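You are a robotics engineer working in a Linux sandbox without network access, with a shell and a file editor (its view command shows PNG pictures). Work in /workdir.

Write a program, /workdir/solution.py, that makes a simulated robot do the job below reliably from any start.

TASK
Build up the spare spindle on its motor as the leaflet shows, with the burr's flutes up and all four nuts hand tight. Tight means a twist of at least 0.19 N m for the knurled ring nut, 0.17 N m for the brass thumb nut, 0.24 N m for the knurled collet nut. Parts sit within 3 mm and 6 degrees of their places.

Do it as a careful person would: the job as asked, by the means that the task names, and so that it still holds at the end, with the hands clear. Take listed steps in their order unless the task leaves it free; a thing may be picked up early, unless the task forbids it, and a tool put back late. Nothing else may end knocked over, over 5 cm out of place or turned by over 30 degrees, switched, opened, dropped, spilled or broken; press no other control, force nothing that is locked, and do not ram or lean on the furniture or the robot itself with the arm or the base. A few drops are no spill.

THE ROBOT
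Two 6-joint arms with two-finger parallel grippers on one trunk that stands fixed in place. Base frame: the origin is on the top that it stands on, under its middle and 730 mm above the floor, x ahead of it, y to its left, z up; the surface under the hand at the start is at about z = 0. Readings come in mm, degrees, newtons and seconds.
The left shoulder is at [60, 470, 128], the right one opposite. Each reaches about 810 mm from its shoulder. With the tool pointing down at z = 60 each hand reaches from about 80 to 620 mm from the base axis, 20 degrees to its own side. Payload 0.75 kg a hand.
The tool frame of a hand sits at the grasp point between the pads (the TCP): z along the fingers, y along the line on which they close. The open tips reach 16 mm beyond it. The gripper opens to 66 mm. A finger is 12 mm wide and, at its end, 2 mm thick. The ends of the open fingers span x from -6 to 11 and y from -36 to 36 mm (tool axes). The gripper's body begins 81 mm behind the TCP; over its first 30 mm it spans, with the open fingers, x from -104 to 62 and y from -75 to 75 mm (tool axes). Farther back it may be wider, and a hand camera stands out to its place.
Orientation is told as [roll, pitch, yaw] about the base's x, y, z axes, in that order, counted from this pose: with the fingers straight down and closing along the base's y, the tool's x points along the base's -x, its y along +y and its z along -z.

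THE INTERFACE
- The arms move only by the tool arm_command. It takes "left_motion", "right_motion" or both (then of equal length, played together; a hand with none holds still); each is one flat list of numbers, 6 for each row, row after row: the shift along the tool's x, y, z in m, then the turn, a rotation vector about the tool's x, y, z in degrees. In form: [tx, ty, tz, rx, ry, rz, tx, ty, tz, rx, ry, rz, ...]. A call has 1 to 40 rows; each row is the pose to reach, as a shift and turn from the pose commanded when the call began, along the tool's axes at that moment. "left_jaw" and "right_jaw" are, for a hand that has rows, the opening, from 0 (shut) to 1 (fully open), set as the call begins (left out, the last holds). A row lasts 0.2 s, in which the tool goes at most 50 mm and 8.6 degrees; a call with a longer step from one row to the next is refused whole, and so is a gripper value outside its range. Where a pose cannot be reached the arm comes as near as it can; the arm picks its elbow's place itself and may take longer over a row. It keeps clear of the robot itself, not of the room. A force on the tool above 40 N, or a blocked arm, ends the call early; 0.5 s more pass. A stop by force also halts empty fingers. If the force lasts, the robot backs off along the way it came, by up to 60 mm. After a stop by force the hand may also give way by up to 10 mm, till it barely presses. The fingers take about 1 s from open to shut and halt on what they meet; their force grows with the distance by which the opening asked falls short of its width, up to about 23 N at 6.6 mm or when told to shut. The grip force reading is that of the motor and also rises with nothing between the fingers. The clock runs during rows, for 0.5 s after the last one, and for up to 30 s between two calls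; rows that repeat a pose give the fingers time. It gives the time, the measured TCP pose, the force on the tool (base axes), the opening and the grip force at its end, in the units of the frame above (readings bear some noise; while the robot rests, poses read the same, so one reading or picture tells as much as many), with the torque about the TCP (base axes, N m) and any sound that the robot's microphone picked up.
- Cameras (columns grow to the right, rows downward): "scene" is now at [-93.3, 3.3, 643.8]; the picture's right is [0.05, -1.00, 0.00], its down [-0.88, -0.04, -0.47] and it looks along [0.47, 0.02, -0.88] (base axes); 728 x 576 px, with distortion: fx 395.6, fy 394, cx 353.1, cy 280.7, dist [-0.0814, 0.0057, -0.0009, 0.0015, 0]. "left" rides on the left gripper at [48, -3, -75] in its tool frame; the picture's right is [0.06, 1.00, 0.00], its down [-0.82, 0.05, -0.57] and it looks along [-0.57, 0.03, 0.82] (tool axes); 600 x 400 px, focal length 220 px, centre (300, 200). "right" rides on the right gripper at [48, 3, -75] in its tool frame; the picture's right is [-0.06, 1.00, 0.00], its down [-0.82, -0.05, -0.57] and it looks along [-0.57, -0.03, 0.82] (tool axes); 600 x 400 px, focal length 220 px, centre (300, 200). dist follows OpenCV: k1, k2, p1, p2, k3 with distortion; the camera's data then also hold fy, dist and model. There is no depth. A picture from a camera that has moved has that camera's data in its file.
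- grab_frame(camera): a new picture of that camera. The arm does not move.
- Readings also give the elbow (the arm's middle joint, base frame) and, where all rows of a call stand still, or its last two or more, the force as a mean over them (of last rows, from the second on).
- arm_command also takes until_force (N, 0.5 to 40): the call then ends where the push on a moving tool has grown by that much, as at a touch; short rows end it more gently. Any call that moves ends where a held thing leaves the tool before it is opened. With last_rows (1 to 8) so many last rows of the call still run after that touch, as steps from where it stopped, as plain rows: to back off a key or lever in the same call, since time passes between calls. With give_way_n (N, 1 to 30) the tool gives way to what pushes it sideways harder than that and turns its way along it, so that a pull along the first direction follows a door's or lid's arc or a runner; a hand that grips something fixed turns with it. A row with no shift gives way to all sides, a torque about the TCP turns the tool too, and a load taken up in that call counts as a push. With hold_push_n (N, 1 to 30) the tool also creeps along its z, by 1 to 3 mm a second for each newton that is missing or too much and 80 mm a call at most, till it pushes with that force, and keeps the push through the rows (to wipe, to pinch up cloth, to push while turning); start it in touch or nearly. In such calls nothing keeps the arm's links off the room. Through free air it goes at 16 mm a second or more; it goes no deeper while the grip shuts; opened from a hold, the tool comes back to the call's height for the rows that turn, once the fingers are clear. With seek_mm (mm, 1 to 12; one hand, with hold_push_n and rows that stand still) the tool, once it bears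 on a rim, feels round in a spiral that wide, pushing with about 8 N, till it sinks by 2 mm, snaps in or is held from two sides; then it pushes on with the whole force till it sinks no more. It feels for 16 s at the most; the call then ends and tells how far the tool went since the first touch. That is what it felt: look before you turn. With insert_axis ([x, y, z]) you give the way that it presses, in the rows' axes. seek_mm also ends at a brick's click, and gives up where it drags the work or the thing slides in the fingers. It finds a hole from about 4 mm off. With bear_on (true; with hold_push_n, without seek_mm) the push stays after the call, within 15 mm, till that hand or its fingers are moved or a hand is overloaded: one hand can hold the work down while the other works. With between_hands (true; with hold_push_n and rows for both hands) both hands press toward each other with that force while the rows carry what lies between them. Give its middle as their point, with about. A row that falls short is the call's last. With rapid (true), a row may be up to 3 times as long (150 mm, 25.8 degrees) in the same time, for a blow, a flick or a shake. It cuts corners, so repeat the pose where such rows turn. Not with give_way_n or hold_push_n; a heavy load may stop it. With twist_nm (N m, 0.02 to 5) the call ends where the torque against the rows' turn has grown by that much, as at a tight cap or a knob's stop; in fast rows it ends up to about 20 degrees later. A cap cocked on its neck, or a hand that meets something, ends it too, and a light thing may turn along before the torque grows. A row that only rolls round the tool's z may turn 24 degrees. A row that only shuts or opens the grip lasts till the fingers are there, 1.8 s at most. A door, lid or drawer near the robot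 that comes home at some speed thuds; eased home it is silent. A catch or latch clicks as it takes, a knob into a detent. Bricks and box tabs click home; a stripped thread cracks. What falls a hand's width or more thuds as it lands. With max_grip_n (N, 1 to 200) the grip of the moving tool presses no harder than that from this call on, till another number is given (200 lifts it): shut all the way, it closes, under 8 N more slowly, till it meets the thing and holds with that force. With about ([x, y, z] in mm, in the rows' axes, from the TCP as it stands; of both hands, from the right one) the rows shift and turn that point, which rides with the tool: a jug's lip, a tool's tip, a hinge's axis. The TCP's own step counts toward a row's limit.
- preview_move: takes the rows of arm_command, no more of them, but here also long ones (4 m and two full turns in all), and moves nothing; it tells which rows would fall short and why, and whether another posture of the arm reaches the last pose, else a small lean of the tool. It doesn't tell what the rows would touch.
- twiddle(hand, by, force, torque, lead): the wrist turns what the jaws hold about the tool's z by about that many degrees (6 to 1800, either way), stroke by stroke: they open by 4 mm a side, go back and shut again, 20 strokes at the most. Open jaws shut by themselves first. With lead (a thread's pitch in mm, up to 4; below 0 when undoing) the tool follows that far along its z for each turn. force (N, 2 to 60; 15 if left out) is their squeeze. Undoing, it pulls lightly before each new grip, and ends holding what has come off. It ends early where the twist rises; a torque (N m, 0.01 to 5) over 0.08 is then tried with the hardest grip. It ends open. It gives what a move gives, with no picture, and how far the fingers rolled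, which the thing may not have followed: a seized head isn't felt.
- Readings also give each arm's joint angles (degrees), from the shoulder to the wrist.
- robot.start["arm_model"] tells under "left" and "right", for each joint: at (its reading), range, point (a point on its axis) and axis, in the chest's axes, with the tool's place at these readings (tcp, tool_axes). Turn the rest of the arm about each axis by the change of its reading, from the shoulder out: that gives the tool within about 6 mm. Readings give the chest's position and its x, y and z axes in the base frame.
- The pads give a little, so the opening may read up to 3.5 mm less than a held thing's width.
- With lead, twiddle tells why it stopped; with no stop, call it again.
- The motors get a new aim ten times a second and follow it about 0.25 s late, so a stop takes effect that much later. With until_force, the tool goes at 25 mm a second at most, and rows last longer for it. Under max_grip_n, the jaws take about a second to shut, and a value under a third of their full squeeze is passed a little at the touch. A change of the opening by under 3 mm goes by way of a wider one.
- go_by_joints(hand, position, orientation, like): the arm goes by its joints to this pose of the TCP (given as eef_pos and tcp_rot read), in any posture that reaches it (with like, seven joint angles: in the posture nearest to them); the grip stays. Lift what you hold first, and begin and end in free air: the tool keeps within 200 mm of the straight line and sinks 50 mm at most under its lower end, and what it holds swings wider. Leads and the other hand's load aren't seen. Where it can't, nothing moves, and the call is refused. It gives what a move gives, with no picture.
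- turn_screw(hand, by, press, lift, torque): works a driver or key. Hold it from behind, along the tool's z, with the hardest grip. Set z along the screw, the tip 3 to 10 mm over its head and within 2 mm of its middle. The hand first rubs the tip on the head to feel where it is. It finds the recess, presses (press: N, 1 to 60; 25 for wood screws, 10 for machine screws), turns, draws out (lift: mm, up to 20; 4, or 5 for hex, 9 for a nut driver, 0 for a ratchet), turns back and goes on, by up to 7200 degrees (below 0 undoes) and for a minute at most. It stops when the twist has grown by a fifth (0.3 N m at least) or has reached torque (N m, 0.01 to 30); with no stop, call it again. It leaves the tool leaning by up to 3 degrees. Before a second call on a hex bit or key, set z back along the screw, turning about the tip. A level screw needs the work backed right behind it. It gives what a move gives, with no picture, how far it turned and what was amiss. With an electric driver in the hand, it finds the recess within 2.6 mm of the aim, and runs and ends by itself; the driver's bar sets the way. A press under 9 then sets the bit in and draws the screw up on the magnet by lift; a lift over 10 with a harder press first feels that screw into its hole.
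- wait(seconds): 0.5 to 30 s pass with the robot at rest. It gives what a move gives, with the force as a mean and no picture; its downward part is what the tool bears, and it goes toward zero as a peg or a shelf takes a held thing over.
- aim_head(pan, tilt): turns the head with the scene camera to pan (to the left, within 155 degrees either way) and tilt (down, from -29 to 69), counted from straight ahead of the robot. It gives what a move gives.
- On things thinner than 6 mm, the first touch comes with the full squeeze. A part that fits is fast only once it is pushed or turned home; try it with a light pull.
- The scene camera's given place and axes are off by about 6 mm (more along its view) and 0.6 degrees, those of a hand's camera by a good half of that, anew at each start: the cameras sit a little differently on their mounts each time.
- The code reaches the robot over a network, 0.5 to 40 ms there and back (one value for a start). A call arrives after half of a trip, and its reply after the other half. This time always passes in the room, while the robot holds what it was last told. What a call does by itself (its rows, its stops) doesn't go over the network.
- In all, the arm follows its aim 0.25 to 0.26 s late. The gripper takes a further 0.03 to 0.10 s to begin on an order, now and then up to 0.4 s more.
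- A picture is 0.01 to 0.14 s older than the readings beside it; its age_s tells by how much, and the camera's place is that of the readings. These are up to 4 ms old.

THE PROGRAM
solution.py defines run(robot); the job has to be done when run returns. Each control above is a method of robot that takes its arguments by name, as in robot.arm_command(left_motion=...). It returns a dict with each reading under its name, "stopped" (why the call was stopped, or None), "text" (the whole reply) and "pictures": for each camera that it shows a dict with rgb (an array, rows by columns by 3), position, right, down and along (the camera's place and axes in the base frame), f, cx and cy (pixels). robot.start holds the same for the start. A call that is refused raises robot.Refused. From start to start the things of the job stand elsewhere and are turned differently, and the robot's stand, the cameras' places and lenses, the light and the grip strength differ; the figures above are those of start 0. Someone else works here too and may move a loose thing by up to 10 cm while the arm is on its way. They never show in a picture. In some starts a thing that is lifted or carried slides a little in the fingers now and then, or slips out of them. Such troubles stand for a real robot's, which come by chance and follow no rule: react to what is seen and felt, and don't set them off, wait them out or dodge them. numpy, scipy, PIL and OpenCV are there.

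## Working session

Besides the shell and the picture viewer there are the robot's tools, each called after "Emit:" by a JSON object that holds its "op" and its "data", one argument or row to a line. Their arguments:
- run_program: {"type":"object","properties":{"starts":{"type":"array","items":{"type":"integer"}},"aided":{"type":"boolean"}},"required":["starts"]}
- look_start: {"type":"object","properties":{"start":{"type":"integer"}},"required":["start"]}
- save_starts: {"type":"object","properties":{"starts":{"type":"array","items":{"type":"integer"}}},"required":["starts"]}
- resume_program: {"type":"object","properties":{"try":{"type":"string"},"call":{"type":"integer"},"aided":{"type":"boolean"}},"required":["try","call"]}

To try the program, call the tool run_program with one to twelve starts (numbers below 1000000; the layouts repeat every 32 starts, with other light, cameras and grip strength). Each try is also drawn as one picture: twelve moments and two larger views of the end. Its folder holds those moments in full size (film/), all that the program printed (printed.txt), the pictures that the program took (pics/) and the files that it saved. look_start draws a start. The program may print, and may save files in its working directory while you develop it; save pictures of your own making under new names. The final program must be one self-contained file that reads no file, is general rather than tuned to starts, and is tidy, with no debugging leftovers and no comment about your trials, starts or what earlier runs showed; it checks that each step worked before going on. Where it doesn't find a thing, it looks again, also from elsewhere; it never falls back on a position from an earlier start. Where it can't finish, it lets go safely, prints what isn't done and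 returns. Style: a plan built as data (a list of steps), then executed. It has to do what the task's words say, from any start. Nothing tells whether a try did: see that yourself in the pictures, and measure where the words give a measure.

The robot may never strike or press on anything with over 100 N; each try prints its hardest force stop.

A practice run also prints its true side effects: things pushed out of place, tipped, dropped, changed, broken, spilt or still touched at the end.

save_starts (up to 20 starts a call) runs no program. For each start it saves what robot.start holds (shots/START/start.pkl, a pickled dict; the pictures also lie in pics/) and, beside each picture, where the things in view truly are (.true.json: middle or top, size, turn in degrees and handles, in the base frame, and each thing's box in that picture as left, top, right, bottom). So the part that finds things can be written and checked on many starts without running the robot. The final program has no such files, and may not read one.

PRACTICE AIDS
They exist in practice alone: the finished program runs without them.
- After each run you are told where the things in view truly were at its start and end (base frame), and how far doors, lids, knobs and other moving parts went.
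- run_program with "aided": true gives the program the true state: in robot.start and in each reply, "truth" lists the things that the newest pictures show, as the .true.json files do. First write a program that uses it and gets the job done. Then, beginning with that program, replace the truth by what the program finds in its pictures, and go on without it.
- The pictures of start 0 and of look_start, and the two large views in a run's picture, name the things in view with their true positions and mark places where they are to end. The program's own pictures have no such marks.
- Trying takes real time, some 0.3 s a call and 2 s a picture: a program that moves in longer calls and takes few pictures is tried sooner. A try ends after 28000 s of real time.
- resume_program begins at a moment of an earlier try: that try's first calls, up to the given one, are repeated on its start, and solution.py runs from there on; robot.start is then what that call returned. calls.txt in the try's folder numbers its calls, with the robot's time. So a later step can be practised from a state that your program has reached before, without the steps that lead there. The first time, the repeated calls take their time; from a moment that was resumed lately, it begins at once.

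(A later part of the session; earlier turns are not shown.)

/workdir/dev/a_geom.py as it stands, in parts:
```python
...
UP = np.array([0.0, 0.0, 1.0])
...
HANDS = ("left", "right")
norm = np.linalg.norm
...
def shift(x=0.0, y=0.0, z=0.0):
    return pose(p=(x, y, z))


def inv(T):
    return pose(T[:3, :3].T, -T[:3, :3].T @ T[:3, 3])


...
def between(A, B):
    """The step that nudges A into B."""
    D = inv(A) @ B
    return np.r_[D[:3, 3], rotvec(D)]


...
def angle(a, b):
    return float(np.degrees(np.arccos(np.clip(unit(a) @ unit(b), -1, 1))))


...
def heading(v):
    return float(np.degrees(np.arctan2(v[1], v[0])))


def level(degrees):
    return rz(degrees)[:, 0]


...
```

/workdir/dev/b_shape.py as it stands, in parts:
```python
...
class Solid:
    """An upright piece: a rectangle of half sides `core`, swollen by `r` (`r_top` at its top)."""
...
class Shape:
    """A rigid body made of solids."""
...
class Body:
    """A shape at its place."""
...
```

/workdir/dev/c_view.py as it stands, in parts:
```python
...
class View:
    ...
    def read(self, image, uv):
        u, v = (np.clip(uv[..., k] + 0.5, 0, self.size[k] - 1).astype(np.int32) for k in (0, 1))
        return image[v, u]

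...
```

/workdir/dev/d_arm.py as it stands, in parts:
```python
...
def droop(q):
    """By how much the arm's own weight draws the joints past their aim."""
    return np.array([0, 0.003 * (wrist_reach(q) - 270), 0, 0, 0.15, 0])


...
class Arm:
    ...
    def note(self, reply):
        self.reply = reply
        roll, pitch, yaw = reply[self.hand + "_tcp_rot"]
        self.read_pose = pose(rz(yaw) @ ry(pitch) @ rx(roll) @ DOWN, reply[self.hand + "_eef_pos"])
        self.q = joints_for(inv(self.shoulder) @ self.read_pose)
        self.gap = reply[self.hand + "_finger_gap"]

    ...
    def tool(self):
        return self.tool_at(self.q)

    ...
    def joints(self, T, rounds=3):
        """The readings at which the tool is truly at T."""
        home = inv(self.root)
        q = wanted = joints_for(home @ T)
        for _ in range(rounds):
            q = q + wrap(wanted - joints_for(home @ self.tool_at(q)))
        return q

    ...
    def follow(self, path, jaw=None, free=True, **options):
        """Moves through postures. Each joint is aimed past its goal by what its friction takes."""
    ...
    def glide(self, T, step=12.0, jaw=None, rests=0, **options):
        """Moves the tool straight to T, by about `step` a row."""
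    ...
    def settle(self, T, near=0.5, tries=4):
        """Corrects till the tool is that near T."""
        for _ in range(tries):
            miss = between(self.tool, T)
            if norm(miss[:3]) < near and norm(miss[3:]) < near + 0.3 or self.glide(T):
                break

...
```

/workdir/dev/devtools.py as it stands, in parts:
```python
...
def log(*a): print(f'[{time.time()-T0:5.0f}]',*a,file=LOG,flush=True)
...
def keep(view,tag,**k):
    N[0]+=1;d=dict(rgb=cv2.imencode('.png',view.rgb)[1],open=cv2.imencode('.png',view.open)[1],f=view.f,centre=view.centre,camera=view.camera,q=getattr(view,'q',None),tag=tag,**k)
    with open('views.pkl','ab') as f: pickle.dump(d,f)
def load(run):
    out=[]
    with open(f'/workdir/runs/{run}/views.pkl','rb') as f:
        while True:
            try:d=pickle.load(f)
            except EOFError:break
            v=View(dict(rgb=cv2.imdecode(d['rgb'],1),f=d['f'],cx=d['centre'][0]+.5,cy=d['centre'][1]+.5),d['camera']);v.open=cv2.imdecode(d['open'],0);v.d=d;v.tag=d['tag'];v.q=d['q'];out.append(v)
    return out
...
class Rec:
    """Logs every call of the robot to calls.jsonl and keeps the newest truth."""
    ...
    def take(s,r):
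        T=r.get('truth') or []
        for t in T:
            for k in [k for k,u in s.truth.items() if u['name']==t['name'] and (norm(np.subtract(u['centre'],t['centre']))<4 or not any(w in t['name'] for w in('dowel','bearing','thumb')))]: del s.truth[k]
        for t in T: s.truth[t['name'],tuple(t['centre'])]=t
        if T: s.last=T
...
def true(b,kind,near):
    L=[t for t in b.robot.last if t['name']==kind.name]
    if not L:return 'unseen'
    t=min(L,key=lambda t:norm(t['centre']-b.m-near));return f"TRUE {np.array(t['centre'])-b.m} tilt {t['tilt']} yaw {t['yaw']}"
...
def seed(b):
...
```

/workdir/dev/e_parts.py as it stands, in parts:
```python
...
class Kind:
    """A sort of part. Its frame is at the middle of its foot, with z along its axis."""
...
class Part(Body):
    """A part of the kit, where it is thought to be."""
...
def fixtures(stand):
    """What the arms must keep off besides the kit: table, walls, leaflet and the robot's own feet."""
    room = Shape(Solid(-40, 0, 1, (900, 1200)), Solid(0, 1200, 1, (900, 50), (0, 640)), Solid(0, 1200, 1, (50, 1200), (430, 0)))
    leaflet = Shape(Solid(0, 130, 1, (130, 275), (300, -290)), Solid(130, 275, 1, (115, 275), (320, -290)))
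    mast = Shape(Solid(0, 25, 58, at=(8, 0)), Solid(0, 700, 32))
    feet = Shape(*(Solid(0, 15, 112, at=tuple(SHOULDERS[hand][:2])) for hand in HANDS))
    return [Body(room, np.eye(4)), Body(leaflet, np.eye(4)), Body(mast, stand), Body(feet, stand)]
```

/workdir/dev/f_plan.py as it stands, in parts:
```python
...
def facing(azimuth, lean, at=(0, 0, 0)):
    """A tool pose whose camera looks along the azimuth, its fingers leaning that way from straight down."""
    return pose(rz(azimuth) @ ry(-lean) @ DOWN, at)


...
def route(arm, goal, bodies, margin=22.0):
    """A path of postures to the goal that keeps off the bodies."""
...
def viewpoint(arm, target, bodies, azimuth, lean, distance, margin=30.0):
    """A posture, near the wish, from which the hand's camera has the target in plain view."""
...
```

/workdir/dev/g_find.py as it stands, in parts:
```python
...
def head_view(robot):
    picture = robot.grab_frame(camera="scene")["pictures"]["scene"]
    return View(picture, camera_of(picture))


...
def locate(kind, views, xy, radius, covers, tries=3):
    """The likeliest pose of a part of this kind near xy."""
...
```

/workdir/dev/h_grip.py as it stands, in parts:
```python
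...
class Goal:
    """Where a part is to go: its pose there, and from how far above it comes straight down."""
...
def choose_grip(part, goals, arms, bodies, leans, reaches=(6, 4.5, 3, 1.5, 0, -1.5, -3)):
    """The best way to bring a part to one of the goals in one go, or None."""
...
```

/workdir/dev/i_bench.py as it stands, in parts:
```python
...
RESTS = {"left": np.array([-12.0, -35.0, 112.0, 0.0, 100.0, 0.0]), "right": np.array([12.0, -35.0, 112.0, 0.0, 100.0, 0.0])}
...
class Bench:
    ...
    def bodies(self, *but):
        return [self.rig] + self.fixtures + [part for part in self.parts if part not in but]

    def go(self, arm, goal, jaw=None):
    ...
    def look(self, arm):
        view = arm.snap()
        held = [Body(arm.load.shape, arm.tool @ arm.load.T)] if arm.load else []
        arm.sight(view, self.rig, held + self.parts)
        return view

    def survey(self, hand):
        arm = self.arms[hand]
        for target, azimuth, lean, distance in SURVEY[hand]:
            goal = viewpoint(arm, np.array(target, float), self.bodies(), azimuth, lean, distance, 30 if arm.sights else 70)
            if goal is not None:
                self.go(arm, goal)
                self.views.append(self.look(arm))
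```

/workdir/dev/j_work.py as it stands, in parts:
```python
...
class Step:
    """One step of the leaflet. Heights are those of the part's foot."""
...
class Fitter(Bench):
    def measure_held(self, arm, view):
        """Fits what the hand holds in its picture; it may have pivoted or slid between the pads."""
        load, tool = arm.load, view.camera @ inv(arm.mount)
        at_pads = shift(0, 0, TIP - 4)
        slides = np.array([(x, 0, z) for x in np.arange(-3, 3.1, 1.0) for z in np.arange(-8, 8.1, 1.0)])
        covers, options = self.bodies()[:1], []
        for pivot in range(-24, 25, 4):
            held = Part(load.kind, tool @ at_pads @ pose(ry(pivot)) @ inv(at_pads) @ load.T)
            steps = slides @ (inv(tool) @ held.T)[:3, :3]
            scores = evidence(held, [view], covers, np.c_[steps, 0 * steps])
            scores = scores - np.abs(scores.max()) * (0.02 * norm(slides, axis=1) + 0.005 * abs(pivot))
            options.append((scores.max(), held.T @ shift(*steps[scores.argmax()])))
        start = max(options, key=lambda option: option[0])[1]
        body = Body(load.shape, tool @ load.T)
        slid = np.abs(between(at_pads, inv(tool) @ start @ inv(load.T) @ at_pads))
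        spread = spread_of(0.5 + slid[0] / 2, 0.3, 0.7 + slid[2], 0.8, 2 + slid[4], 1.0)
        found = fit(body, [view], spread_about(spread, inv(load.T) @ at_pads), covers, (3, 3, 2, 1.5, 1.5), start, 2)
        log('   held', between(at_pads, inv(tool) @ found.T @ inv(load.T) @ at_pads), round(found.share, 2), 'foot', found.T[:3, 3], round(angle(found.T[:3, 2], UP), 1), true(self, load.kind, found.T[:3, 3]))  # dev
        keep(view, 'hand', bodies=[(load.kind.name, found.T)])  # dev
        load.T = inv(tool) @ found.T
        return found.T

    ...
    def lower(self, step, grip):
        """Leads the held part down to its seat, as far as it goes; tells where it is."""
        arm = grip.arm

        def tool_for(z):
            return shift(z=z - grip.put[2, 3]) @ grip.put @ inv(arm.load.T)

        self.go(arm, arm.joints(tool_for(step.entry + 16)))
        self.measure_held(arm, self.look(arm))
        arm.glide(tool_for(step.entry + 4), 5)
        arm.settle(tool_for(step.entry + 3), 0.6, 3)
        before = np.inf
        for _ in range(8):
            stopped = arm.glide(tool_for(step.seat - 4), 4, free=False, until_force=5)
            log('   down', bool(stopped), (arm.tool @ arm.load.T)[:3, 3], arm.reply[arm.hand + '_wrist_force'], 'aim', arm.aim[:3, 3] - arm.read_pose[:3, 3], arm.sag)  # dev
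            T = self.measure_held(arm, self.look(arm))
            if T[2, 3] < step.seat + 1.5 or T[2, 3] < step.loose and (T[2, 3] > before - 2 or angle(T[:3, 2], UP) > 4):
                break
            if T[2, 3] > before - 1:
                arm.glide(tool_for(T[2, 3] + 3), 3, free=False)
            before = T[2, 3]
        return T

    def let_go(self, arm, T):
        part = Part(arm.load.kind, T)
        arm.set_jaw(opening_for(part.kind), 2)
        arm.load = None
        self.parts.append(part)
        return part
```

View /tmp/m.png

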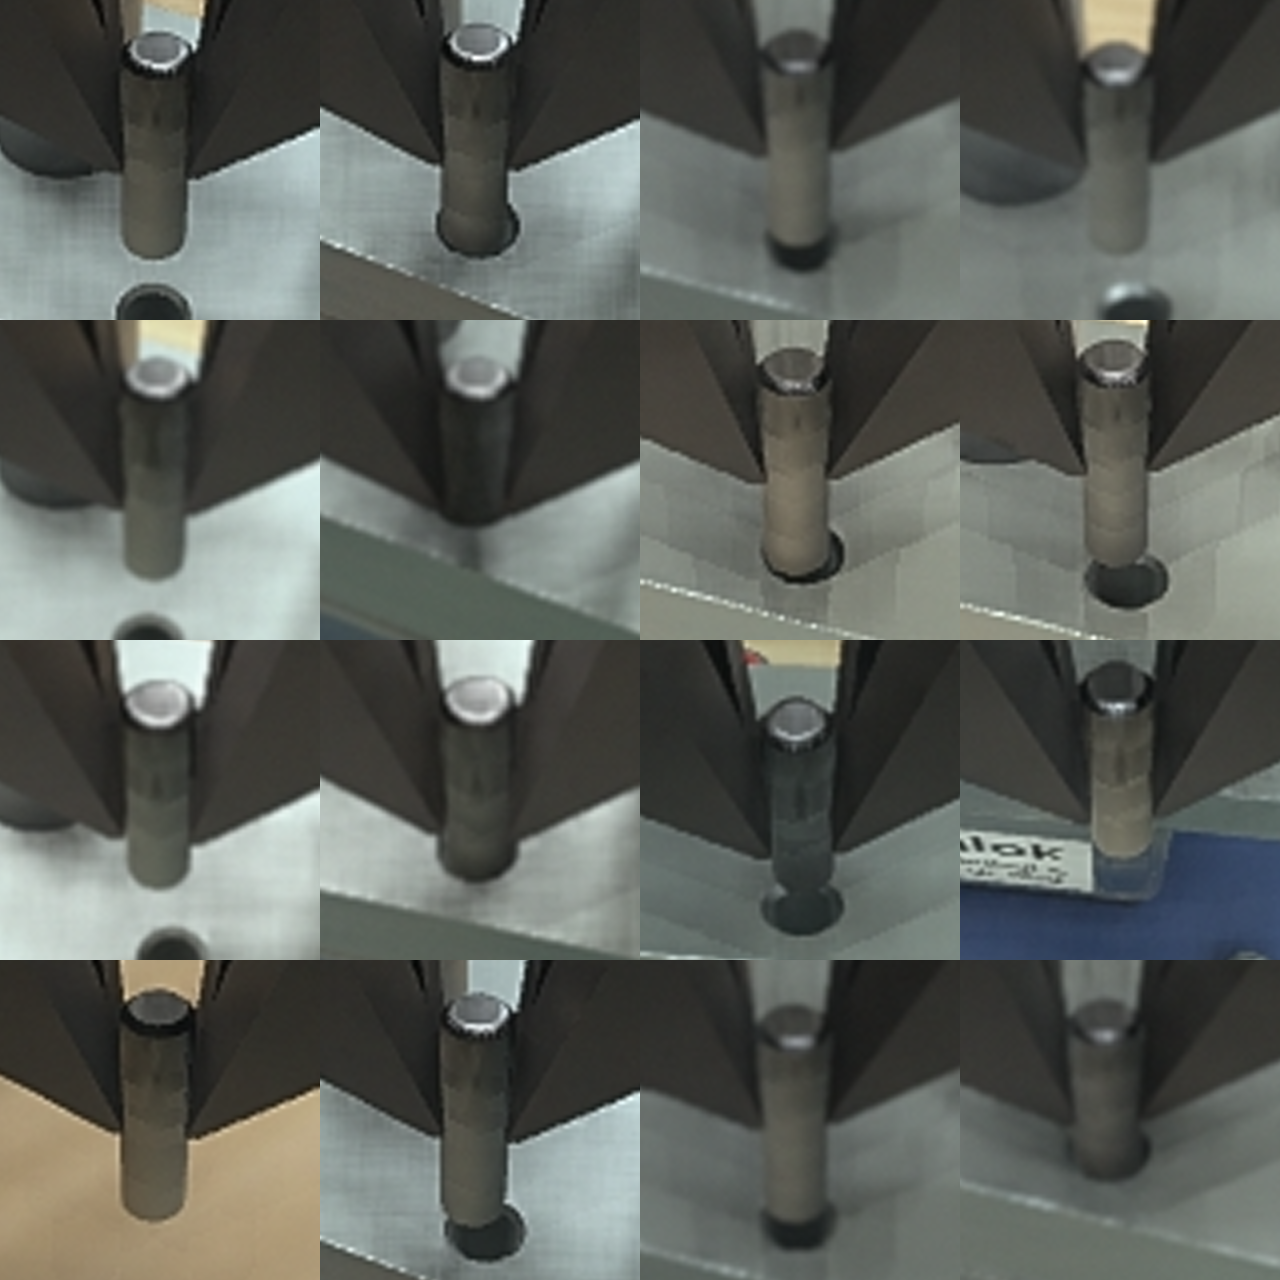

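```bash
cd /workdir/dev
python - <<'E'
s=open('j_work.py').read()
s=s.replace("for pivot in range(-24, 25, 4):","for pivot in range(-24, 25, 4) if load.kind.width > 20 else (0,):")
s=s.replace("slides = np.array([(x, 0, z) for x in np.arange(-3, 3.1, 1.0) for z in np.arange(-8, 8.1, 1.0)])","slides = np.array([(x, 0, z) for x in np.arange(-3, 3.1, 1.0) for z in np.arange(-8, 8.1, 1.0)]) * (1 if load.kind.width > 20 else 0.1)")
s=s.replace("""        before = np.inf
        for _ in range(8):""","""        before, idle = np.inf, 0
        for _ in range(8):""")
s=s.replace("""            if T[2, 3] > before - 1:
""","""            if T[2, 3] > before - 1:
                idle += 1
                if idle > 1 or step.kind in (THUMB_NUT, COLLET_NUT, RING_NUT):
                    break
""")
open('j_work.py','w').write(s)
E
cat > ../solution.py <<'E'
import sys,os;sys.path.insert(0,'/workdir/dev')
from devtools import *
SH=Step(SHIELD,(0,0),216.5,94.1,106)
A=[Step(COLLET,(0,0),216.5,190,205),Step(BURR,(0,0),224,170,205),Step(COLLET_NUT,(0,0),262,205,215)]
B=[SH,Step(HOUSING,(0,0),216.5,104,108),Step(THUMB_NUT,(0,49),190.5,182),Step(THUMB_NUT,(0,-49),190.5,182),Step(DUST_RING,(0,0),216.5,180,200)]
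C=[SH,Step(BEARING,(0,0),216.5,116,166),Step(SPACER,(0,0),216.5,128,166),Step(BEARING,(0,0),216.5,144,166),Step(RING_NUT,(0,0),216.5,160,168)]
def screw(b,arm,kind,part,lead,torque):
    h=arm.hand;robot=b.robot
    for k in range(9):
        q=arm.q;r=robot.twiddle(hand=h,by=360,lead=lead,force=12,torque=torque);arm.note(r);log('  tw',arm.tool[:3,3],arm.q-q,arm.gap,r[h+'_wrist_force'],r[h+'_wrist_torque'],r['time'],r['stopped'])
        arm.load=None;v=b.look(arm);keep(v,'t');log('     ',true(b,kind,part.middle),true(b,Kind('spindle motor',1,1,1,1,1),part.middle))
        if r['stopped']:break
    arm.aim=arm.read_pose;arm.sag*=0
def run(robot):
    s=int(os.getcwd().split('start')[-1]);STEPS={0:A,1:A,8:B,33:B,27:C,32:B}[s]
    robot=Rec(robot);b=Fitter(robot);b.fixtures.pop(1)
    b.fixtures.append(Body(Shape(Solid(0,130,1,(100,275),(310,-290)),Solid(130,275,1,(90,275),(330,-290))),np.eye(4)))
    for h in HANDS: b.arms[h].follow(route(b.arms[h],RESTS[h],b.bodies()))
    keep(head_view(robot),'scene')
    for h in HANDS: b.survey(h)
    for v in b.views: keep(v,'survey')
    seed(b)
    for step in STEPS:
      kind=step.kind;log('==',kind.name,'call',robot.n);g=None
      for attempt in range(3):
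        G=[(g,p) for p in b.parts if p.kind is kind and not p.fitted and (g:=choose_grip(p,[Goal(shift(*step.at,max(step.seat+1,step.entry-25 if kind is BURR else 0)),step.entry-max(step.seat,step.entry-25 if kind is BURR else 0))],b.arms.values(),b.bodies(p),{l:(abs(l-20)/30)**2 for l in range(0,71,10)} if kind is not THUMB_NUT else {0:0}))]
        if not G:log('no grip');g=None;break
        g,part=min(G,key=lambda e:e[0].cost);log('  grip',g.arm.hand,round(g.cost,1),angle(g.take[:3,2],-UP),g.hold[:3,3],g.arm.joints(g.take),g.arm.joints(g.put@inv(g.hold)))
        try:b.take(part,g);break
        except Moved as e:
            log('moved',e);b.go(g.arm,RESTS[g.arm.hand],JAW);robot.grab_frame(camera='scene');t=min([t for t in robot.last if t['name']==kind.name],key=lambda t:norm(t['centre']-b.m-part.middle));p=np.array(t['centre'])-b.m
            b.parts.remove(part);q=viewpoint(g.arm,p,b.bodies(),heading(p-g.arm.root[:3,3]),10,200);b.go(g.arm,q,JAW);b.parts.insert(0,locate(kind,[b.look(g.arm)],p[:2],3,[b.rig]))
      if not g:continue
      arm=g.arm;T=b.lower(step,g)
      if kind is THUMB_NUT:
        part=Part(kind,T);screw(b,arm,kind,part,1.0,0.22);b.parts.append(part)
      else:part=b.let_go(arm,T)
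      part.fitted=True;part.T=shift(*step.at,step.seat if kind in(SHIELD,BEARING,SPACER,HOUSING) else T[2,3])
      try:arm.glide(arm.tool@shift(z=-55),10,rests=2,free=False)
      except Trouble:arm.glide(shift(*(-40*level(heading(-arm.root[:3,3]))))@arm.tool@shift(z=-45),10,rests=2,free=False)
      v=b.look(arm);keep(v,'after',bodies=[(kind.name,part.T)]);log('  after',true(b,kind,part.middle),arm.reply['time'])
      if kind in(RING_NUT,COLLET_NUT):
        z=min([t for t in robot.last if t['name']==kind.name],key=lambda t:1)['centre'][2]
        arm=b.arms['left'];az=heading(-arm.root[:3,3]);T=facing(az,0,(0,0,z-3+TIP+(6 if kind is COLLET_NUT else 0)))
        b.go(arm,arm.joints(facing(az,12,(0,0,T[2,3]+45))),JAW);v=b.look(arm);keep(v,'a');log(arm.q)
        arm.glide(shift(z=8)@T,6,jaw=kind.width+12);arm.glide(T,3);arm.settle(T,.6,3);log(between(T,arm.tool),arm.q)
        screw(b,arm,kind,part,1.5,0.3)
        arm.glide(facing(az,12,(0,0,T[2,3]+45)),8,jaw=JAW,rests=2);keep(b.look(arm),'after')
E
```

```text
(no output)
```

Emit:
{"op": "run_program", "data": {
  "starts": [0,1,8,27,32],
  "aided": true
}}

```text
start 0: the program crashed; ended at 106 s after 65 calls; force stops 0; side effects: none; picture: runs/013_start0/film.png
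truly, at the start (base frame, mm): steel dowel middle [431.0, 133.0, 15.0], turned -173.0 degrees; steel dowel middle [237.0, -265.0, 27.0], turned 54.0 degrees; end shield middle [315.0, 195.0, 23.0], turned -90.0 degrees; ball bearing middle [369.0, 316.0, 18.0], turned 41.0 degrees; ball bearing middle [275.0, 453.0, 6.0], turned -129.0 degrees; brass spacer middle [421.0, 240.0, 8.0], turned 28.0 degrees; nose housing middle [188.0, 225.0, 50.0], turned 150.0 degrees; dust ring middle [342.0, 41.0, 17.0], turned 95.0 degrees; spring collet middle [280.0, -180.0, 26.0], turned -89.0 degrees; gold trimming burr middle [335.0, -260.0, 43.0], turned -90.0 degrees; knurled ring nut middle [182.0, -289.0, 18.0], turned 91.0 degrees; brass thumb nut middle [255.0, -350.0, 8.0], turned 137.0 degrees; brass thumb nut middle [179.0, -66.0, 20.0], turned -8.0 degrees; knurled collet nut middle [370.0, -34.0, 24.0], turned -29.0 degrees; spindle motor middle [240.0, 30.0, 114.0], turned -90.0 degrees; spindle kit board middle [255.0, 30.0, 12.0], turned -90.0 degrees
truly, at the end (base frame, mm): steel dowel middle [431.0, 133.0, 15.0], turned -173.0 degrees; steel dowel middle [237.0, -265.0, 27.0], turned 54.0 degrees; end shield middle [315.0, 195.0, 23.0], turned -90.0 degrees; ball bearing middle [369.0, 316.0, 18.0], turned 41.0 degrees; ball bearing middle [275.0, 453.0, 6.0], turned -129.0 degrees; brass spacer middle [421.0, 240.0, 8.0], turned 28.0 degrees; nose housing middle [188.0, 225.0, 50.0], turned 150.0 degrees; dust ring middle [342.0, 41.0, 17.0], turned 95.0 degrees; spring collet middle [280.0, -180.0, 26.0], turned -90.0 degrees; gold trimming burr middle [218.0, 208.0, 17.0], turned -12.0 degrees; knurled ring nut middle [182.0, -289.0, 18.0], turned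 91.0 degrees; brass thumb nut middle [255.0, -350.0, 8.0], turned 137.0 degrees; brass thumb nut middle [179.0, -66.0, 20.0], turned -8.0 degrees; knurled collet nut middle [252.0, 127.0, 28.0], turned 67.0 degrees; spindle motor middle [240.0, 30.0, 114.0], turned -90.0 degrees; spindle kit board middle [255.0, 30.0, 12.0], turned -90.0 degrees
Traceback (most recent call last):
  File "solution.py", line 45, in run
    b.go(arm,arm.joints(facing(az,12,(0,0,T[2,3]+45))),JAW);v=b.look(arm);keep(v,'a');log(arm.q)
    ~~~~^^^^^^^^^^^^^^^^^^^^^^^^^^^^^^^^^^^^^^^^^^^^^^^^^^^
  File "/workdir/dev/i_bench.py", line 40, in go
    path = route(arm, goal, self.bodies(), 22 if len(arm.sights) > 1 else 50)
  File "/workdir/dev/f_plan.py", line 85, in route
    raise Trouble(f"no free way for the {arm.hand} arm")
d_arm.Trouble: no free way for the left arm

start 1: the program crashed; ended at 114 s after 72 calls; force stops 0; side effects: none; picture: runs/013_start1/film.png
truly, at the start (base frame, mm): steel dowel middle [136.0, -78.0, 27.0], turned 6.0 degrees; steel dowel middle [343.0, -168.0, 15.0], turned 131.0 degrees; end shield middle [374.0, 355.0, 18.0], turned 79.0 degrees; ball bearing middle [273.0, 408.0, 6.0], turned 73.0 degrees; ball bearing middle [29.0, 247.0, 6.0], turned -31.0 degrees; brass spacer middle [295.0, 223.0, 20.0], turned -62.0 degrees; nose housing middle [185.0, 181.0, 50.0], turned -12.0 degrees; dust ring middle [238.0, -216.0, 17.0], turned 77.0 degrees; spring collet middle [105.0, -288.0, 26.0], turned -154.0 degrees; gold trimming burr middle [285.0, -260.0, 43.0], turned -90.0 degrees; knurled ring nut middle [156.0, -238.0, 18.0], turned 24.0 degrees; brass thumb nut middle [229.0, -331.0, 8.0], turned 84.0 degrees; brass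 thumb nut middle [283.0, -301.0, 20.0], turned -143.0 degrees; knurled collet nut middle [107.0, -176.0, 24.0], turned -152.0 degrees; spindle motor middle [190.0, 30.0, 114.0], turned -90.0 degrees; spindle leaflet middle [471.0, -202.0, 133.0], turned -91.0 degrees
truly, at the end (base frame, mm): steel dowel middle [136.0, -78.0, 27.0], turned 6.0 degrees; steel dowel middle [343.0, -168.0, 15.0], turned 131.0 degrees; end shield middle [374.0, 355.0, 18.0], turned 79.0 degrees; ball bearing middle [273.0, 408.0, 6.0], turned 73.0 degrees; ball bearing middle [29.0, 247.0, 6.0], turned -31.0 degrees; brass spacer middle [295.0, 223.0, 20.0], turned -62.0 degrees; nose housing middle [185.0, 181.0, 50.0], turned -12.0 degrees; dust ring middle [238.0, -216.0, 17.0], turned 77.0 degrees; spring collet middle [105.0, -288.0, 26.0], turned -154.0 degrees; gold trimming burr middle [166.0, 155.0, 16.0], turned -131.0 degrees; knurled ring nut middle [156.0, -238.0, 18.0], turned 24.0 degrees; brass thumb nut middle [229.0, -331.0, 8.0], turned 84.0 degrees; brass thumb nut middle [283.0, -301.0, 20.0], turned -143.0 degrees; knurled collet nut middle [170.0, 117.0, 28.0], turned -139.0 degrees; spindle motor middle [190.0, 30.0, 114.0], turned -90.0 degrees; spindle kit board middle [205.0, 30.0, 12.0], turned -90.0 degrees
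Traceback (most recent call last):
  File "solution.py", line 45, in run
    b.go(arm,arm.joints(facing(az,12,(0,0,T[2,3]+45))),JAW);v=b.look(arm);keep(v,'a');log(arm.q)
    ~~~~^^^^^^^^^^^^^^^^^^^^^^^^^^^^^^^^^^^^^^^^^^^^^^^^^^^
  File "/workdir/dev/i_bench.py", line 40, in go
    path = route(arm, goal, self.bodies(), 22 if len(arm.sights) > 1 else 50)
  File "/workdir/dev/f_plan.py", line 85, in route
    raise Trouble(f"no free way for the {arm.hand} arm")
d_arm.Trouble: no free way for the left arm

start 8: the program crashed; ended at 206 s after 105 calls; force stops 0; side effects: none; picture: runs/013_start8/film.png
truly, at the start (base frame, mm): steel dowel middle [411.0, 91.0, 27.0], turned -40.0 degrees; steel dowel middle [190.0, 34.0, 27.0], turned -67.0 degrees; end shield middle [365.0, 195.0, 23.0], turned -90.0 degrees; ball bearing middle [88.0, 208.0, 6.0], turned 95.0 degrees; ball bearing middle [474.0, 347.0, 6.0], turned 135.0 degrees; brass spacer middle [245.0, 360.0, 20.0], turned -175.0 degrees; nose housing middle [224.0, 238.0, 50.0], turned -178.0 degrees; dust ring middle [193.0, 89.0, 17.0], turned 83.0 degrees; spring collet middle [327.0, -279.0, 26.0], turned 85.0 degrees; gold trimming burr middle [385.0, -260.0, 43.0], turned -90.0 degrees; knurled ring nut middle [460.0, 208.0, 6.0], turned 16.0 degrees; brass thumb nut middle [447.0, 53.0, 8.0], turned 146.0 degrees; brass thumb nut middle [429.0, -94.0, 20.0], turned -18.0 degrees; knurled collet nut middle [401.0, -342.0, 12.0], turned -120.0 degrees; spindle motor middle [290.0, 30.0, 114.0], turned -90.0 degrees; spindle kit board middle [305.0, 30.0, 12.0], turned -90.0 degrees
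truly, at the end (base frame, mm): steel dowel middle [411.0, 91.0, 27.0], turned -40.0 degrees; steel dowel middle [190.0, 34.0, 27.0], turned -67.0 degrees; end shield middle [290.0, 30.0, 105.0], turned 90.0 degrees; ball bearing middle [88.0, 208.0, 6.0], turned 95.0 degrees; ball bearing middle [474.0, 347.0, 6.0], turned 135.0 degrees; brass spacer middle [245.0, 360.0, 20.0], turned -175.0 degrees; nose housing middle [290.0, 31.0, 142.0], turned -90.0 degrees; dust ring middle [193.0, 89.0, 17.0], turned 83.0 degrees; spring collet middle [327.0, -279.0, 26.0], turned 85.0 degrees; gold trimming burr middle [385.0, -260.0, 43.0], turned -90.0 degrees; knurled ring nut middle [460.0, 208.0, 6.0], turned 16.0 degrees; brass thumb nut middle [447.0, 53.0, 8.0], turned 146.0 degrees; brass thumb nut middle [431.0, 33.0, 20.0], turned -114.0 degrees; knurled collet nut middle [401.0, -342.0, 12.0], turned -120.0 degrees; spindle motor middle [290.0, 30.0, 114.0], turned -90.0 degrees; spindle kit board middle [305.0, 30.0, 12.0], turned -90.0 degrees
Traceback (most recent call last):
  File "solution.py", line 39, in run
    try:arm.glide(arm.tool@shift(z=-55),10,rests=2,free=False)
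        ~~~~~~~~~^^^^^^^^^^^^^^^^^^^^^^^^^^^^^^^^^^^^^^^^^^^^^
  File "/workdir/dev/d_arm.py", line 294, in glide
    raise Trouble(f"the {self.hand} arm cannot reach there")
d_arm.Trouble: the right arm cannot reach there

During handling of the above exception, another exception occurred:

Traceback (most recent call last):
  File "solution.py", line 40, in run
    except Trouble:arm.glide(shift(*(-40*level(heading(-arm.root[:3,3]))))@arm.tool@shift(z=-45),10,rests=2,free=False)
                   ~~~~~~~~~^^^^^^^^^^^^^^^^^^^^^^^^^^^^^^^^^^^^^^^^^^^^^^^^^^^^^^^^^^^^^^^^^^^^^^^^^^^^^^^^^^^^^^^^^^^
  File "/workdir/dev/d_arm.py", line 294, in glide
    raise Trouble(f"the {self.hand} arm cannot reach there")
d_arm.Trouble: the right arm cannot reach there

start 27: the program ran to its end; ended at 589 s after 157 calls; force stops 0; side effects: none; picture: runs/013_start27/film.png
truly, at the start (base frame, mm): steel dowel middle [161.0, -106.0, 27.0], turned 17.0 degrees; steel dowel middle [258.0, -306.0, 27.0], turned -14.0 degrees; end shield middle [254.0, 341.0, 23.0], turned -33.0 degrees; ball bearing middle [384.0, 74.0, 6.0], turned -116.0 degrees; ball bearing middle [465.0, 233.0, 6.0], turned 87.0 degrees; brass spacer middle [37.0, 323.0, 8.0], turned 130.0 degrees; nose housing middle [100.0, 221.0, 50.0], turned -48.0 degrees; dust ring middle [332.0, -284.0, 17.0], turned 87.0 degrees; spring collet middle [134.0, -229.0, 26.0], turned 154.0 degrees; gold trimming burr middle [285.0, -260.0, 43.0], turned -90.0 degrees; knurled ring nut middle [331.0, -144.0, 18.0], turned 171.0 degrees; brass thumb nut middle [211.0, -131.0, 20.0], turned 106.0 degrees; brass thumb nut middle [230.0, -73.0, 20.0], turned -98.0 degrees; knurled collet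 nut middle [243.0, -264.0, 24.0], turned 37.0 degrees; spindle motor middle [190.0, 30.0, 114.0], turned -90.0 degrees; spindle kit board middle [205.0, 30.0, 12.0], turned -90.0 degrees
truly, at the end (base frame, mm): steel dowel middle [161.0, -106.0, 27.0], turned 17.0 degrees; steel dowel middle [258.0, -306.0, 27.0], turned -14.0 degrees; end shield middle [190.0, 29.0, 105.0], turned -90.0 degrees; ball bearing middle [190.0, 30.0, 122.0], turned -96.0 degrees; ball bearing middle [190.0, 30.0, 150.0], turned 46.0 degrees; nose housing middle [100.0, 221.0, 50.0], turned -48.0 degrees; dust ring middle [332.0, -284.0, 17.0], turned 87.0 degrees; spring collet middle [134.0, -229.0, 26.0], turned 154.0 degrees; gold trimming burr middle [285.0, -260.0, 43.0], turned -90.0 degrees; knurled ring nut middle [190.0, 30.0, 165.0], turned -170.0 degrees; brass thumb nut middle [211.0, -131.0, 20.0], turned 106.0 degrees; brass thumb nut middle [230.0, -73.0, 20.0], turned -98.0 degrees; knurled collet nut middle [243.0, -264.0, 24.0], turned 37.0 degrees; spindle motor middle [190.0, 30.0, 114.0], turned -90.0 degrees; spindle kit board middle [205.0, 30.0, 12.0], turned -90.0 degrees; spindle leaflet middle [478.0, -250.0, 133.0], turned -88.0 degrees

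start 32: the program ran to its end; ended at 779 s after 153 calls; force stops 0; side effects: none; picture: runs/013_start32/film.png
truly, at the start (base frame, mm): steel dowel middle [431.0, 133.0, 15.0], turned -173.0 degrees; steel dowel middle [237.0, -265.0, 27.0], turned 54.0 degrees; end shield middle [315.0, 195.0, 23.0], turned -90.0 degrees; ball bearing middle [369.0, 316.0, 18.0], turned 41.0 degrees; ball bearing middle [275.0, 453.0, 6.0], turned -129.0 degrees; brass spacer middle [421.0, 240.0, 8.0], turned 28.0 degrees; nose housing middle [188.0, 225.0, 50.0], turned 150.0 degrees; dust ring middle [342.0, 41.0, 17.0], turned 95.0 degrees; spring collet middle [280.0, -180.0, 26.0], turned -89.0 degrees; gold trimming burr middle [335.0, -260.0, 43.0], turned -90.0 degrees; knurled ring nut middle [182.0, -289.0, 18.0], turned 91.0 degrees; brass thumb nut middle [255.0, -350.0, 8.0], turned 137.0 degrees; brass thumb nut middle [179.0, -66.0, 20.0], turned -8.0 degrees; knurled collet nut middle [370.0, -34.0, 24.0], turned -29.0 degrees; spindle motor middle [240.0, 30.0, 114.0], turned -90.0 degrees; spindle kit board middle [255.0, 30.0, 12.0], turned -90.0 degrees
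truly, at the end (base frame, mm): steel dowel middle [431.0, 133.0, 15.0], turned -173.0 degrees; steel dowel middle [237.0, -265.0, 27.0], turned 54.0 degrees; end shield middle [239.0, 29.0, 105.0], turned 92.0 degrees; ball bearing middle [369.0, 316.0, 18.0], turned 41.0 degrees; ball bearing middle [275.0, 453.0, 6.0], turned -129.0 degrees; brass spacer middle [421.0, 240.0, 8.0], turned 28.0 degrees; nose housing middle [239.0, 30.0, 142.0], turned 92.0 degrees; dust ring middle [239.0, 62.0, 197.0], turned -158.0 degrees; spring collet middle [280.0, -180.0, 26.0], turned -90.0 degrees; gold trimming burr middle [335.0, -260.0, 43.0], turned -90.0 degrees; knurled ring nut middle [182.0, -289.0, 18.0], turned 91.0 degrees; brass thumb nut middle [240.0, -20.0, 189.0], turned 116.0 degrees; brass thumb nut middle [238.0, 78.0, 192.0], turned 121.0 degrees; knurled collet nut middle [370.0, -34.0, 24.0], turned -29.0 degrees; spindle motor middle [239.0, 29.0, 114.0], turned -89.0 degrees; spindle kit board middle [255.0, 30.0, 12.0], turned -90.0 degrees
```

```bash
cd /workdir/runs; for s in 0 27; do echo "--- $s"; grep -v "as much as was asked" 013_start$s/log.txt | sed -n '/== \(spring\|knurled ring\)/,$p' | cut -c8-230; done
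```

```text
--- 0
 == spring collet call 26
 no grip
 == gold trimming burr call 26
   grip right 1.1 19.857282828827245 [19.79  0.   59.06] [ 38.14  -5.91 130.82  -1.36  34.29  12.09] [70.05 21.15 56.19  1.33 81.3   2.32]
   close right 0.87 [-0.33 -0.03  0.14 -0.62  0.54 -0.  ] 0.85 TRUE [  95. -290.   43.] tilt 0 yaw -90.0
   at [ 0.51 -0.15 -0.64 -0.01  0.35 -0.06]
   shut 7.4
    held [-0.45 -0.22 -1.33 -0.13 -0.27 -0.01] 0.55 foot [ -0.89  -0.52 237.36] 0.6 TRUE [ -1.  -1. 269.] tilt 1 yaw -50.0
    down True [ -0.84  -1.05 200.39] [-1.5, -5.3, -3.5] aim [-1.43 -0.94 -0.14] [-0.31 -0.77  0.19  0.79 -0.28 -0.03]
    held [ 0.09 -0.13 -0.15  0.12  0.73 -0.12] 0.71 foot [ -1.27  -2.02 200.53] 0.3 TRUE [ -1.  -2. 233.] tilt 1 yaw -50.0
    down True [ -1.81  -1.61 200.38] [1.6, 6.5, 7.7] aim [-0.63 -0.64 -0.34] [-0.31 -0.77  0.19  0.79 -0.28 -0.03]
    held [ 0.09 -0.08 -0.15 -0.06  0.29  0.  ] 0.73 foot [ -2.35  -2.33 200.57] 0.1 TRUE [ -2.  -2. 232.] tilt 1 yaw -50.0
   after TRUE [ -2.  -2. 233.] tilt 0 yaw -50.0 77.3
 == knurled collet nut call 46
   grip left 0.2 10.03591501473639 [ 3.26  0.   23.  ] [-58.83  45.92  56.33   0.75  66.75  -0.66] [-68.37  15.35  70.49   0.74  83.25  -0.22]
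   close left 0.95 [ 0.2   1.03 -0.05  0.07  0.12  0.01] 0.84 TRUE [130. -64.  24.] tilt 0 yaw -29.0
   at [-0.14  0.75 -0.82  0.08  0.04 -0.22]
   shut 31.4
    held [-1.59  0.23  0.75 -0.21  1.07  0.14] 0.7 foot [  1.67  -2.91 276.16] 1.6 TRUE [  2.  -2. 289.] tilt 0 yaw -39.0
    down True [ -1.6    3.59 242.96] [-3.2, 7.1, -5.8] aim [ 2.11 -0.24 -0.1 ] [ 0.28 -0.47  0.66 -0.03 -0.46  0.06]
    held [-0.21  0.05  0.1   0.23  0.08 -0.07] 0.71 foot [ -1.03   3.97 242.35] 0.9 TRUE [ -1.   5. 255.] tilt 2 yaw -39.0
    down True [ -1.28   3.23 242.29] [0.6, -0.4, 1.2] aim [1.91 0.26 0.2 ] [ 0.28 -0.47  0.66 -0.03 -0.46  0.06]
    held [-0.12 -0.12 -0.09  0.23 -0.17 -0.07] 0.7 foot [ -0.79   3.2  242.01] 1.7 TRUE [ -1.   5. 255.] tilt 3 yaw -39.0
   # 63 arm_command heard: thud, thud
   after TRUE [12. 97. 28.] tilt 90 yaw 67.0 105.8
--- 27
 == knurled ring nut call 117
   grip right 1.4 10.03355747498012 [ 2.13  0.   19.6 ] [ 54.01  17.63 107.02  -9.68  47.3   43.96] [76.02 25.56 64.74 -0.48 79.41 -4.76]
   close right 0.93 [ 0.25 -0.03 -0.11 -0.04  0.02  0.01] 0.79 TRUE [ 141. -174.   18.] tilt 0 yaw 171.0
   at [-0.24 -0.02 -0.22 -0.04  0.02  0.21]
   shut 39.1
    held [ 0.52 -0.19 -0.37 -0.07 -2.42  0.02] 0.74 foot [  1.8   -1.05 233.35] 2.3 TRUE [  2.  -2. 240.] tilt 0 yaw -124.0
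    down False [  0.01   0.68 160.09] [2.1, 10.8, 5.8] aim [-0.8  -2.47  3.78] [-0.03 -0.12  0.53  0.5  -0.2   0.06]
    held [ 0.23 -0.06 -0.48  0.09 -0.43 -0.02] 0.75 foot [  0.16   0.42 160.41] 1.4 TRUE [  0.   0. 167.] tilt 0 yaw -125.0
   after TRUE [  0.   0. 167.] tilt 0 yaw -124.0 234.7
 [-74.93  10.1   79.01   1.91  75.35   2.18]
 [-6.14  0.3   2.44 -0.1  -1.9   0.2 ] [-74.44  20.17  72.07   1.47  85.09   2.83]
   # 145 twiddle fingers rolled: 153.0 | strokes: 5
   tw [ -1.21  -1.49 178.56] [ -0.55  -0.97   1.31   0.75  -0.19 172.28] 65.6 [1.2, -2.7, 2.5] [0.13, 0.05, 0.04] 312.3 None
       TRUE [  0.   0. 166.] tilt 0 yaw 81.0 TRUE [  0.   0. 114.] tilt 0 yaw -90.0
   # 147 twiddle fingers rolled: 109.0 | strokes: 4
   tw [ -1.21  -0.75 184.71] [-0.24 -0.34 -0.62  0.7   0.77 -0.06] 65.6 [0.3, 0.8, 0.0] [-0.2, 0.0, 0.02] 379.4 None
       TRUE [  0.   0. 165.] tilt 0 yaw -27.0 TRUE [  0.   0. 114.] tilt 0 yaw -90.0
   # 149 twiddle fingers rolled: 40.0 | strokes: 3
   tw [ -1.55  -1.48 180.48] [-0.47  0.18  0.61  1.04 -0.75 -0.06] 65.5 [0.8, -1.1, 2.7] [0.19, 0.11, 0.0] 451.5 None
       TRUE [  0.   0. 165.] tilt 0 yaw -54.0 TRUE [  0.   0. 114.] tilt 0 yaw -90.0
   # 151 twiddle fingers rolled: 9.0 | strokes: 3
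   tw [  0.6   -1.81 180.78] [ 0.14 -0.12  0.15  0.32 -0.35  0.15] 65.6 [0.2, -0.7, 0.6] [0.05, 0.05, 0.02] 516.2 None
       TRUE [  0.   0. 165.] tilt 0 yaw -61.0 TRUE [  0.   0. 114.] tilt 0 yaw -90.0
   # 153 twiddle fingers rolled: 107.0 | strokes: 2 | stopped: the grip shut on nothing
   tw [ -4.25  -1.73 185.93] [-0.42 -0.05 -0.87 -0.23  1.35  0.12] 30.3 [-1.0, 2.8, 1.0] [-0.15, 0.08, 0.01] 573.8 the grip shut on nothing
       TRUE [  0.   0. 165.] tilt 0 yaw -170.0 TRUE [  0.   0. 114.] tilt 0 yaw -90.0
```

```bash
cd /workdir/runs; for s in 32; do echo "--- $s"; grep -v "as much as was asked" 013_start$s/log.txt | sed -n '/== nose/,$p' | cut -c8-200; done
```

```text
--- 32
 == nose housing call 49
   grip left 0.7 9.893814878933474 [12.11  0.   73.23] [-66.27 -14.42 134.56   5.58  49.81 -25.91] [-65.89  17.74  76.31  -5.47  77.36  38.16]
   close left 0.86 [ 0.53 -0.04 -0.5   0.01 -0.13  0.01] 0.68 TRUE [-52. 195.  50.] tilt 0 yaw 150.0
   at [-0.15  0.26  0.26 -0.2  -0.05  0.24]
   shut 57.2
    held [-0.71 -0.04 -0.02 -0.11 -0.24  0.15] 0.67 foot [ -0.69   0.25 242.17] 0.8 TRUE [ -1.   0. 280.] tilt 1 yaw 90.0
    down False [  0.09  -1.01 104.76] [0.6, -3.8, 1.0] aim [ 1.45  1.92 -5.49] [ 0.34 -0.92  1.18 -0.59 -1.04 -0.01]
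    held [ 0.14  0.18  0.41  0.04  1.01 -0.05] 0.76 foot [  0.43   0.38 103.9 ] 0.5 TRUE [  0.   1. 142.] tilt 0 yaw 90.0
   after TRUE [  0.   1. 142.] tilt 0 yaw 90.0 130.3
 == brass thumb nut call 68
   grip left 2.5 0.06936800445127161 [ 0.   0.  20.2] [-78.32  45.7   56.85   1.06  76.53   9.86] [-66.26  14.    76.61   0.99  88.48   1.96]
   close left 0.91 [ 0.4  -0.25 -0.06  0.03 -0.03 -0.01] 0.77 TRUE [-61. -96.  20.] tilt 0 yaw -8.0
   at [ 0.03 -0.17 -0.13  0.1  -0.1   0.19]
   shut 20.6
    held [-1.17  0.16  1.46  0.12  0.68 -0.01] 0.84 foot [  0.78  47.52 207.33] 0.5 TRUE [  0.  48. 216.] tilt 0 yaw 12.0
    down True [  0.22  48.27 184.71] [-0.9, 1.5, -4.2] aim [-1.64  2.3   0.08] [ 0.2  -0.26  0.9  -0.55 -0.73  0.12]
    held [-0.48  0.14 -0.06  0.08  1.79 -0.04] 0.92 foot [  0.26  48.37 184.87] 0.6 TRUE [  0.  49. 194.] tilt 0 yaw 9.0
    down True [  0.51  48.05 184.58] [0.7, -1.4, -1.0] aim [-1.54  2.2   0.08] [ 0.2  -0.26  0.9  -0.55 -0.73  0.12]
    held [-0.03  0.02  0.04  0.02  0.66 -0.01] 0.9 foot [  0.33  48.35 184.85] 0.6 TRUE [  0.  49. 194.] tilt 0 yaw 9.0
   # 85 twiddle fingers rolled: 360.0 | strokes: 4
   tw [ -1.62  51.03 206.45] [-0.05  0.68 -1.01 -0.06  1.53 98.71] 63.9 [-3.9, 10.5, 5.8] [-0.47, 0.02, -0.17] 218.0 None
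       TRUE [ -2.  45. 195.] tilt 1 yaw 7.0 TRUE [ -1.  -3. 115.] tilt 1 yaw -89.0
   # 87 twiddle fingers rolled: 112.0 | strokes: 4
   tw [ -1.7   48.08 208.71] [-0.32  0.26 -0.67  0.18 -0.23 68.79] 66.1 [-0.5, 1.5, -0.8] [-0.1, -0.08, 0.04] 287.9 None
       TRUE [ -2.  47. 192.] tilt 0 yaw -107.0 TRUE [ -1.  -2. 114.] tilt 0 yaw -89.0
   # 89 twiddle fingers rolled: 134.0 | strokes: 4 | stopped: the grip shut on nothing
   tw [ -2.83  49.69 219.66] [ -0.56  -0.02  -2.09   1.     2.76 -47.23] 0.0 [1.0, -1.0, 1.3] [0.05, 0.08, -0.03] 378.1 the grip shut on nothing
       TRUE [ -2.  47. 192.] tilt 0 yaw 121.0 TRUE [ -1.  -2. 114.] tilt 0 yaw -89.0
   after TRUE [ -2.  47. 192.] tilt 0 yaw 121.0 380.5
 == brass thumb nut call 92
   grip right 0.2 0.007817898527391945 [ 0.   0.  20.2] [ 31.39  -8.32 143.95   1.39  43.32   3.4 ] [68.17 25.29 58.57  1.4  94.72  0.74]
   close right 0.94 [-0.69  0.39 -0.07 -0.02  0.04 -0.  ] 0.9 TRUE [  15. -380.    8.] tilt 0 yaw 137.0
   at [ 0.23 -1.19  1.23  0.25  0.32 -0.17]
   shut 20.0
    held [-0.55 -0.16  4.07 -0.1   5.68 -0.  ] 0.94 foot [ -1.03 -48.48 200.59] 6.0 TRUE [ -1. -49. 209.] tilt 5 yaw 175.0
    down True [  0.09 -49.47 188.57] [1.4, 2.6, -0.7] aim [-2.71 -1.67  3.6 ] [-0.31 -0.89  0.33  0.71 -0.23 -0.04]
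    held [-0.01  0.08  0.17  0.08 -0.22 -0.03] 0.82 foot [  0.07 -48.77 188.  ] 0.4 TRUE [  0. -50. 197.] tilt 2 yaw 175.0
    down True [  0.42 -49.3  188.31] [-1.0, -2.4, -2.1] aim [-0.75 -0.73 -0.01] [-0.31 -0.89  0.33  0.71 -0.23 -0.04]
    held [-0.02  0.03  0.02  0.06 -0.05 -0.02] 0.88 foot [  0.5  -49.25 187.79] 0.4 TRUE [  0. -51. 196.] tilt 2 yaw 175.0
   # 113 twiddle fingers rolled: 360.0 | strokes: 4
   tw [ -1.87 -51.61 213.96] [ 0.1   0.56 -1.48  0.11  1.78  2.38] 52.5 [-0.7, -4.1, -1.8] [0.01, 0.06, 0.02] 445.7 None
       TRUE [  0. -51. 193.] tilt 0 yaw 174.0 TRUE [ -1.  -2. 114.] tilt 0 yaw -89.0
   # 115 twiddle fingers rolled: 360.0 | strokes: 4
   tw [ -0.92 -49.73 212.5 ] [-0.05  0.67 -0.81 -0.01  0.52 86.03] 52.5 [-1.3, -4.7, -1.3] [0.07, 0.05, 0.01] 484.2 None
       TRUE [  0. -51. 192.] tilt 0 yaw 176.0 TRUE [ -1.  -2. 114.] tilt 0 yaw -89.0
   # 117 twiddle fingers rolled: 360.0 | strokes: 4
   tw [  0.33 -50.88 207.1 ] [-0.12 -0.    0.89  0.19 -0.68 -2.  ] 33.0 [-1.9, -3.4, -2.4] [0.17, -0.04, -0.02] 524.1 None
       TRUE [  0. -51. 191.] tilt 0 yaw 179.0 TRUE [ -1.  -2. 114.] tilt 0 yaw -89.0
   # 119 twiddle fingers rolled: 360.0 | strokes: 3
   tw [ -0.98 -50.19 205.49] [ 0.29  0.2  -0.03 -0.24 -0.03 -0.63] 34.0 [-1.3, -3.4, -3.0] [0.1, -0.11, -0.02] 552.4 None
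       TRUE [  0. -51. 190.] tilt 0 yaw -178.0 TRUE [ -1.  -2. 114.] tilt 0 yaw -89.0
   # 121 twiddle fingers rolled: 360.0 | strokes: 3
   tw [  1.71 -54.52 201.71] [-0.6   0.04  0.58  0.31  0.33 -3.62] 64.0 [-3.3, -8.6, 3.8] [0.5, -0.09, 0.25] 602.8 None
       TRUE [  0. -47. 192.] tilt 1 yaw -177.0 TRUE [ -1.   0. 116.] tilt 1 yaw -89.0
   # 123 twiddle fingers rolled: 183.0 | strokes: 6
   tw [  0.51 -50.14 192.33] [ 0.08  0.52  0.94  0.69 -1.85 91.39] 65.7 [1.3, 4.0, 0.9] [-0.18, 0.0, 0.02] 708.8 None
       TRUE [  0. -50. 189.] tilt 0 yaw 57.0 TRUE [ -1.  -1. 114.] tilt 0 yaw -89.0
   # 125 twiddle fingers rolled: 0.0 | strokes: 0 | stopped: the grip shut on nothing
   tw [ 21.4  -62.4  191.17] [ -2.44  -0.04   0.28  -1.16   0.53 -61.18] 0.2 [0.4, -1.8, -1.1] [-0.02, -0.04, 0.02] 740.2 the grip shut on nothing
       TRUE [  0. -50. 189.] tilt 0 yaw 116.0 TRUE [ -1.  -1. 114.] tilt 0 yaw -89.0
   after TRUE [  0. -50. 189.] tilt 0 yaw 116.0 742.6
 == dust ring call 128
   grip left 1.8 10.023348569102081 [ 2.04  0.   19.11] [-53.48  36.25  74.82  -9.59  66.8   83.59] [-68.68  15.97  74.93   0.84  78.21  -0.37]
   close left 0.82 [-0.57  0.51 -0.2  -0.11  0.11 -0.06] 0.71 TRUE [102.  11.  17.] tilt 0 yaw 95.0
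   at [ 0.35  0.33  0.18 -0.03  0.05  0.28]
   shut 37.0
    held [-0.73 -0.25  2.43 -0.28 -1.05  0.05] 0.79 foot [  1.37  -1.7  231.66] 1.2 TRUE [  1.  -1. 238.] tilt 0 yaw 160.0
    down True [ -0.45   1.28 215.18] [-2.2, 7.0, -4.5] aim [0.04 0.67 0.01] [-0.12  0.08 -0.01  0.27  0.32 -0.55]
    held [ 0.06 -0.03 -0.07  0.08 -0.02 -0.01] 0.84 foot [ -0.49   1.97 215.8 ] 0.4 TRUE [ -1.   2. 222.] tilt 1 yaw 160.0
    down True [ -1.01   2.92 215.15] [-3.2, 5.8, -3.6] aim [ 0.34 -0.2  -0.27] [-0.12  0.08 -0.01  0.27  0.32 -0.55]
    held [ 0.08  0.03  0.05  0.23 -1.63 -0.06] 0.83 foot [ -1.26   2.93 215.54] 1.5 TRUE [ -1.   4. 222.] tilt 0 yaw 160.0
    down True [ -0.42   2.42 217.92] [-1.4, 3.2, -3.1] aim [-1.35  1.52  0.29] [-0.12  0.08 -0.01  0.27  0.32 -0.55]
    held [ 0.    0.01 -0.03 -0.25  0.71  0.05] 0.81 foot [ -0.28   2.78 218.3 ] 2.3 TRUE [  0.   3. 225.] tilt 3 yaw 160.0
   after TRUE [ -1.  32. 197.] tilt 136 yaw -158.0 778.6
```

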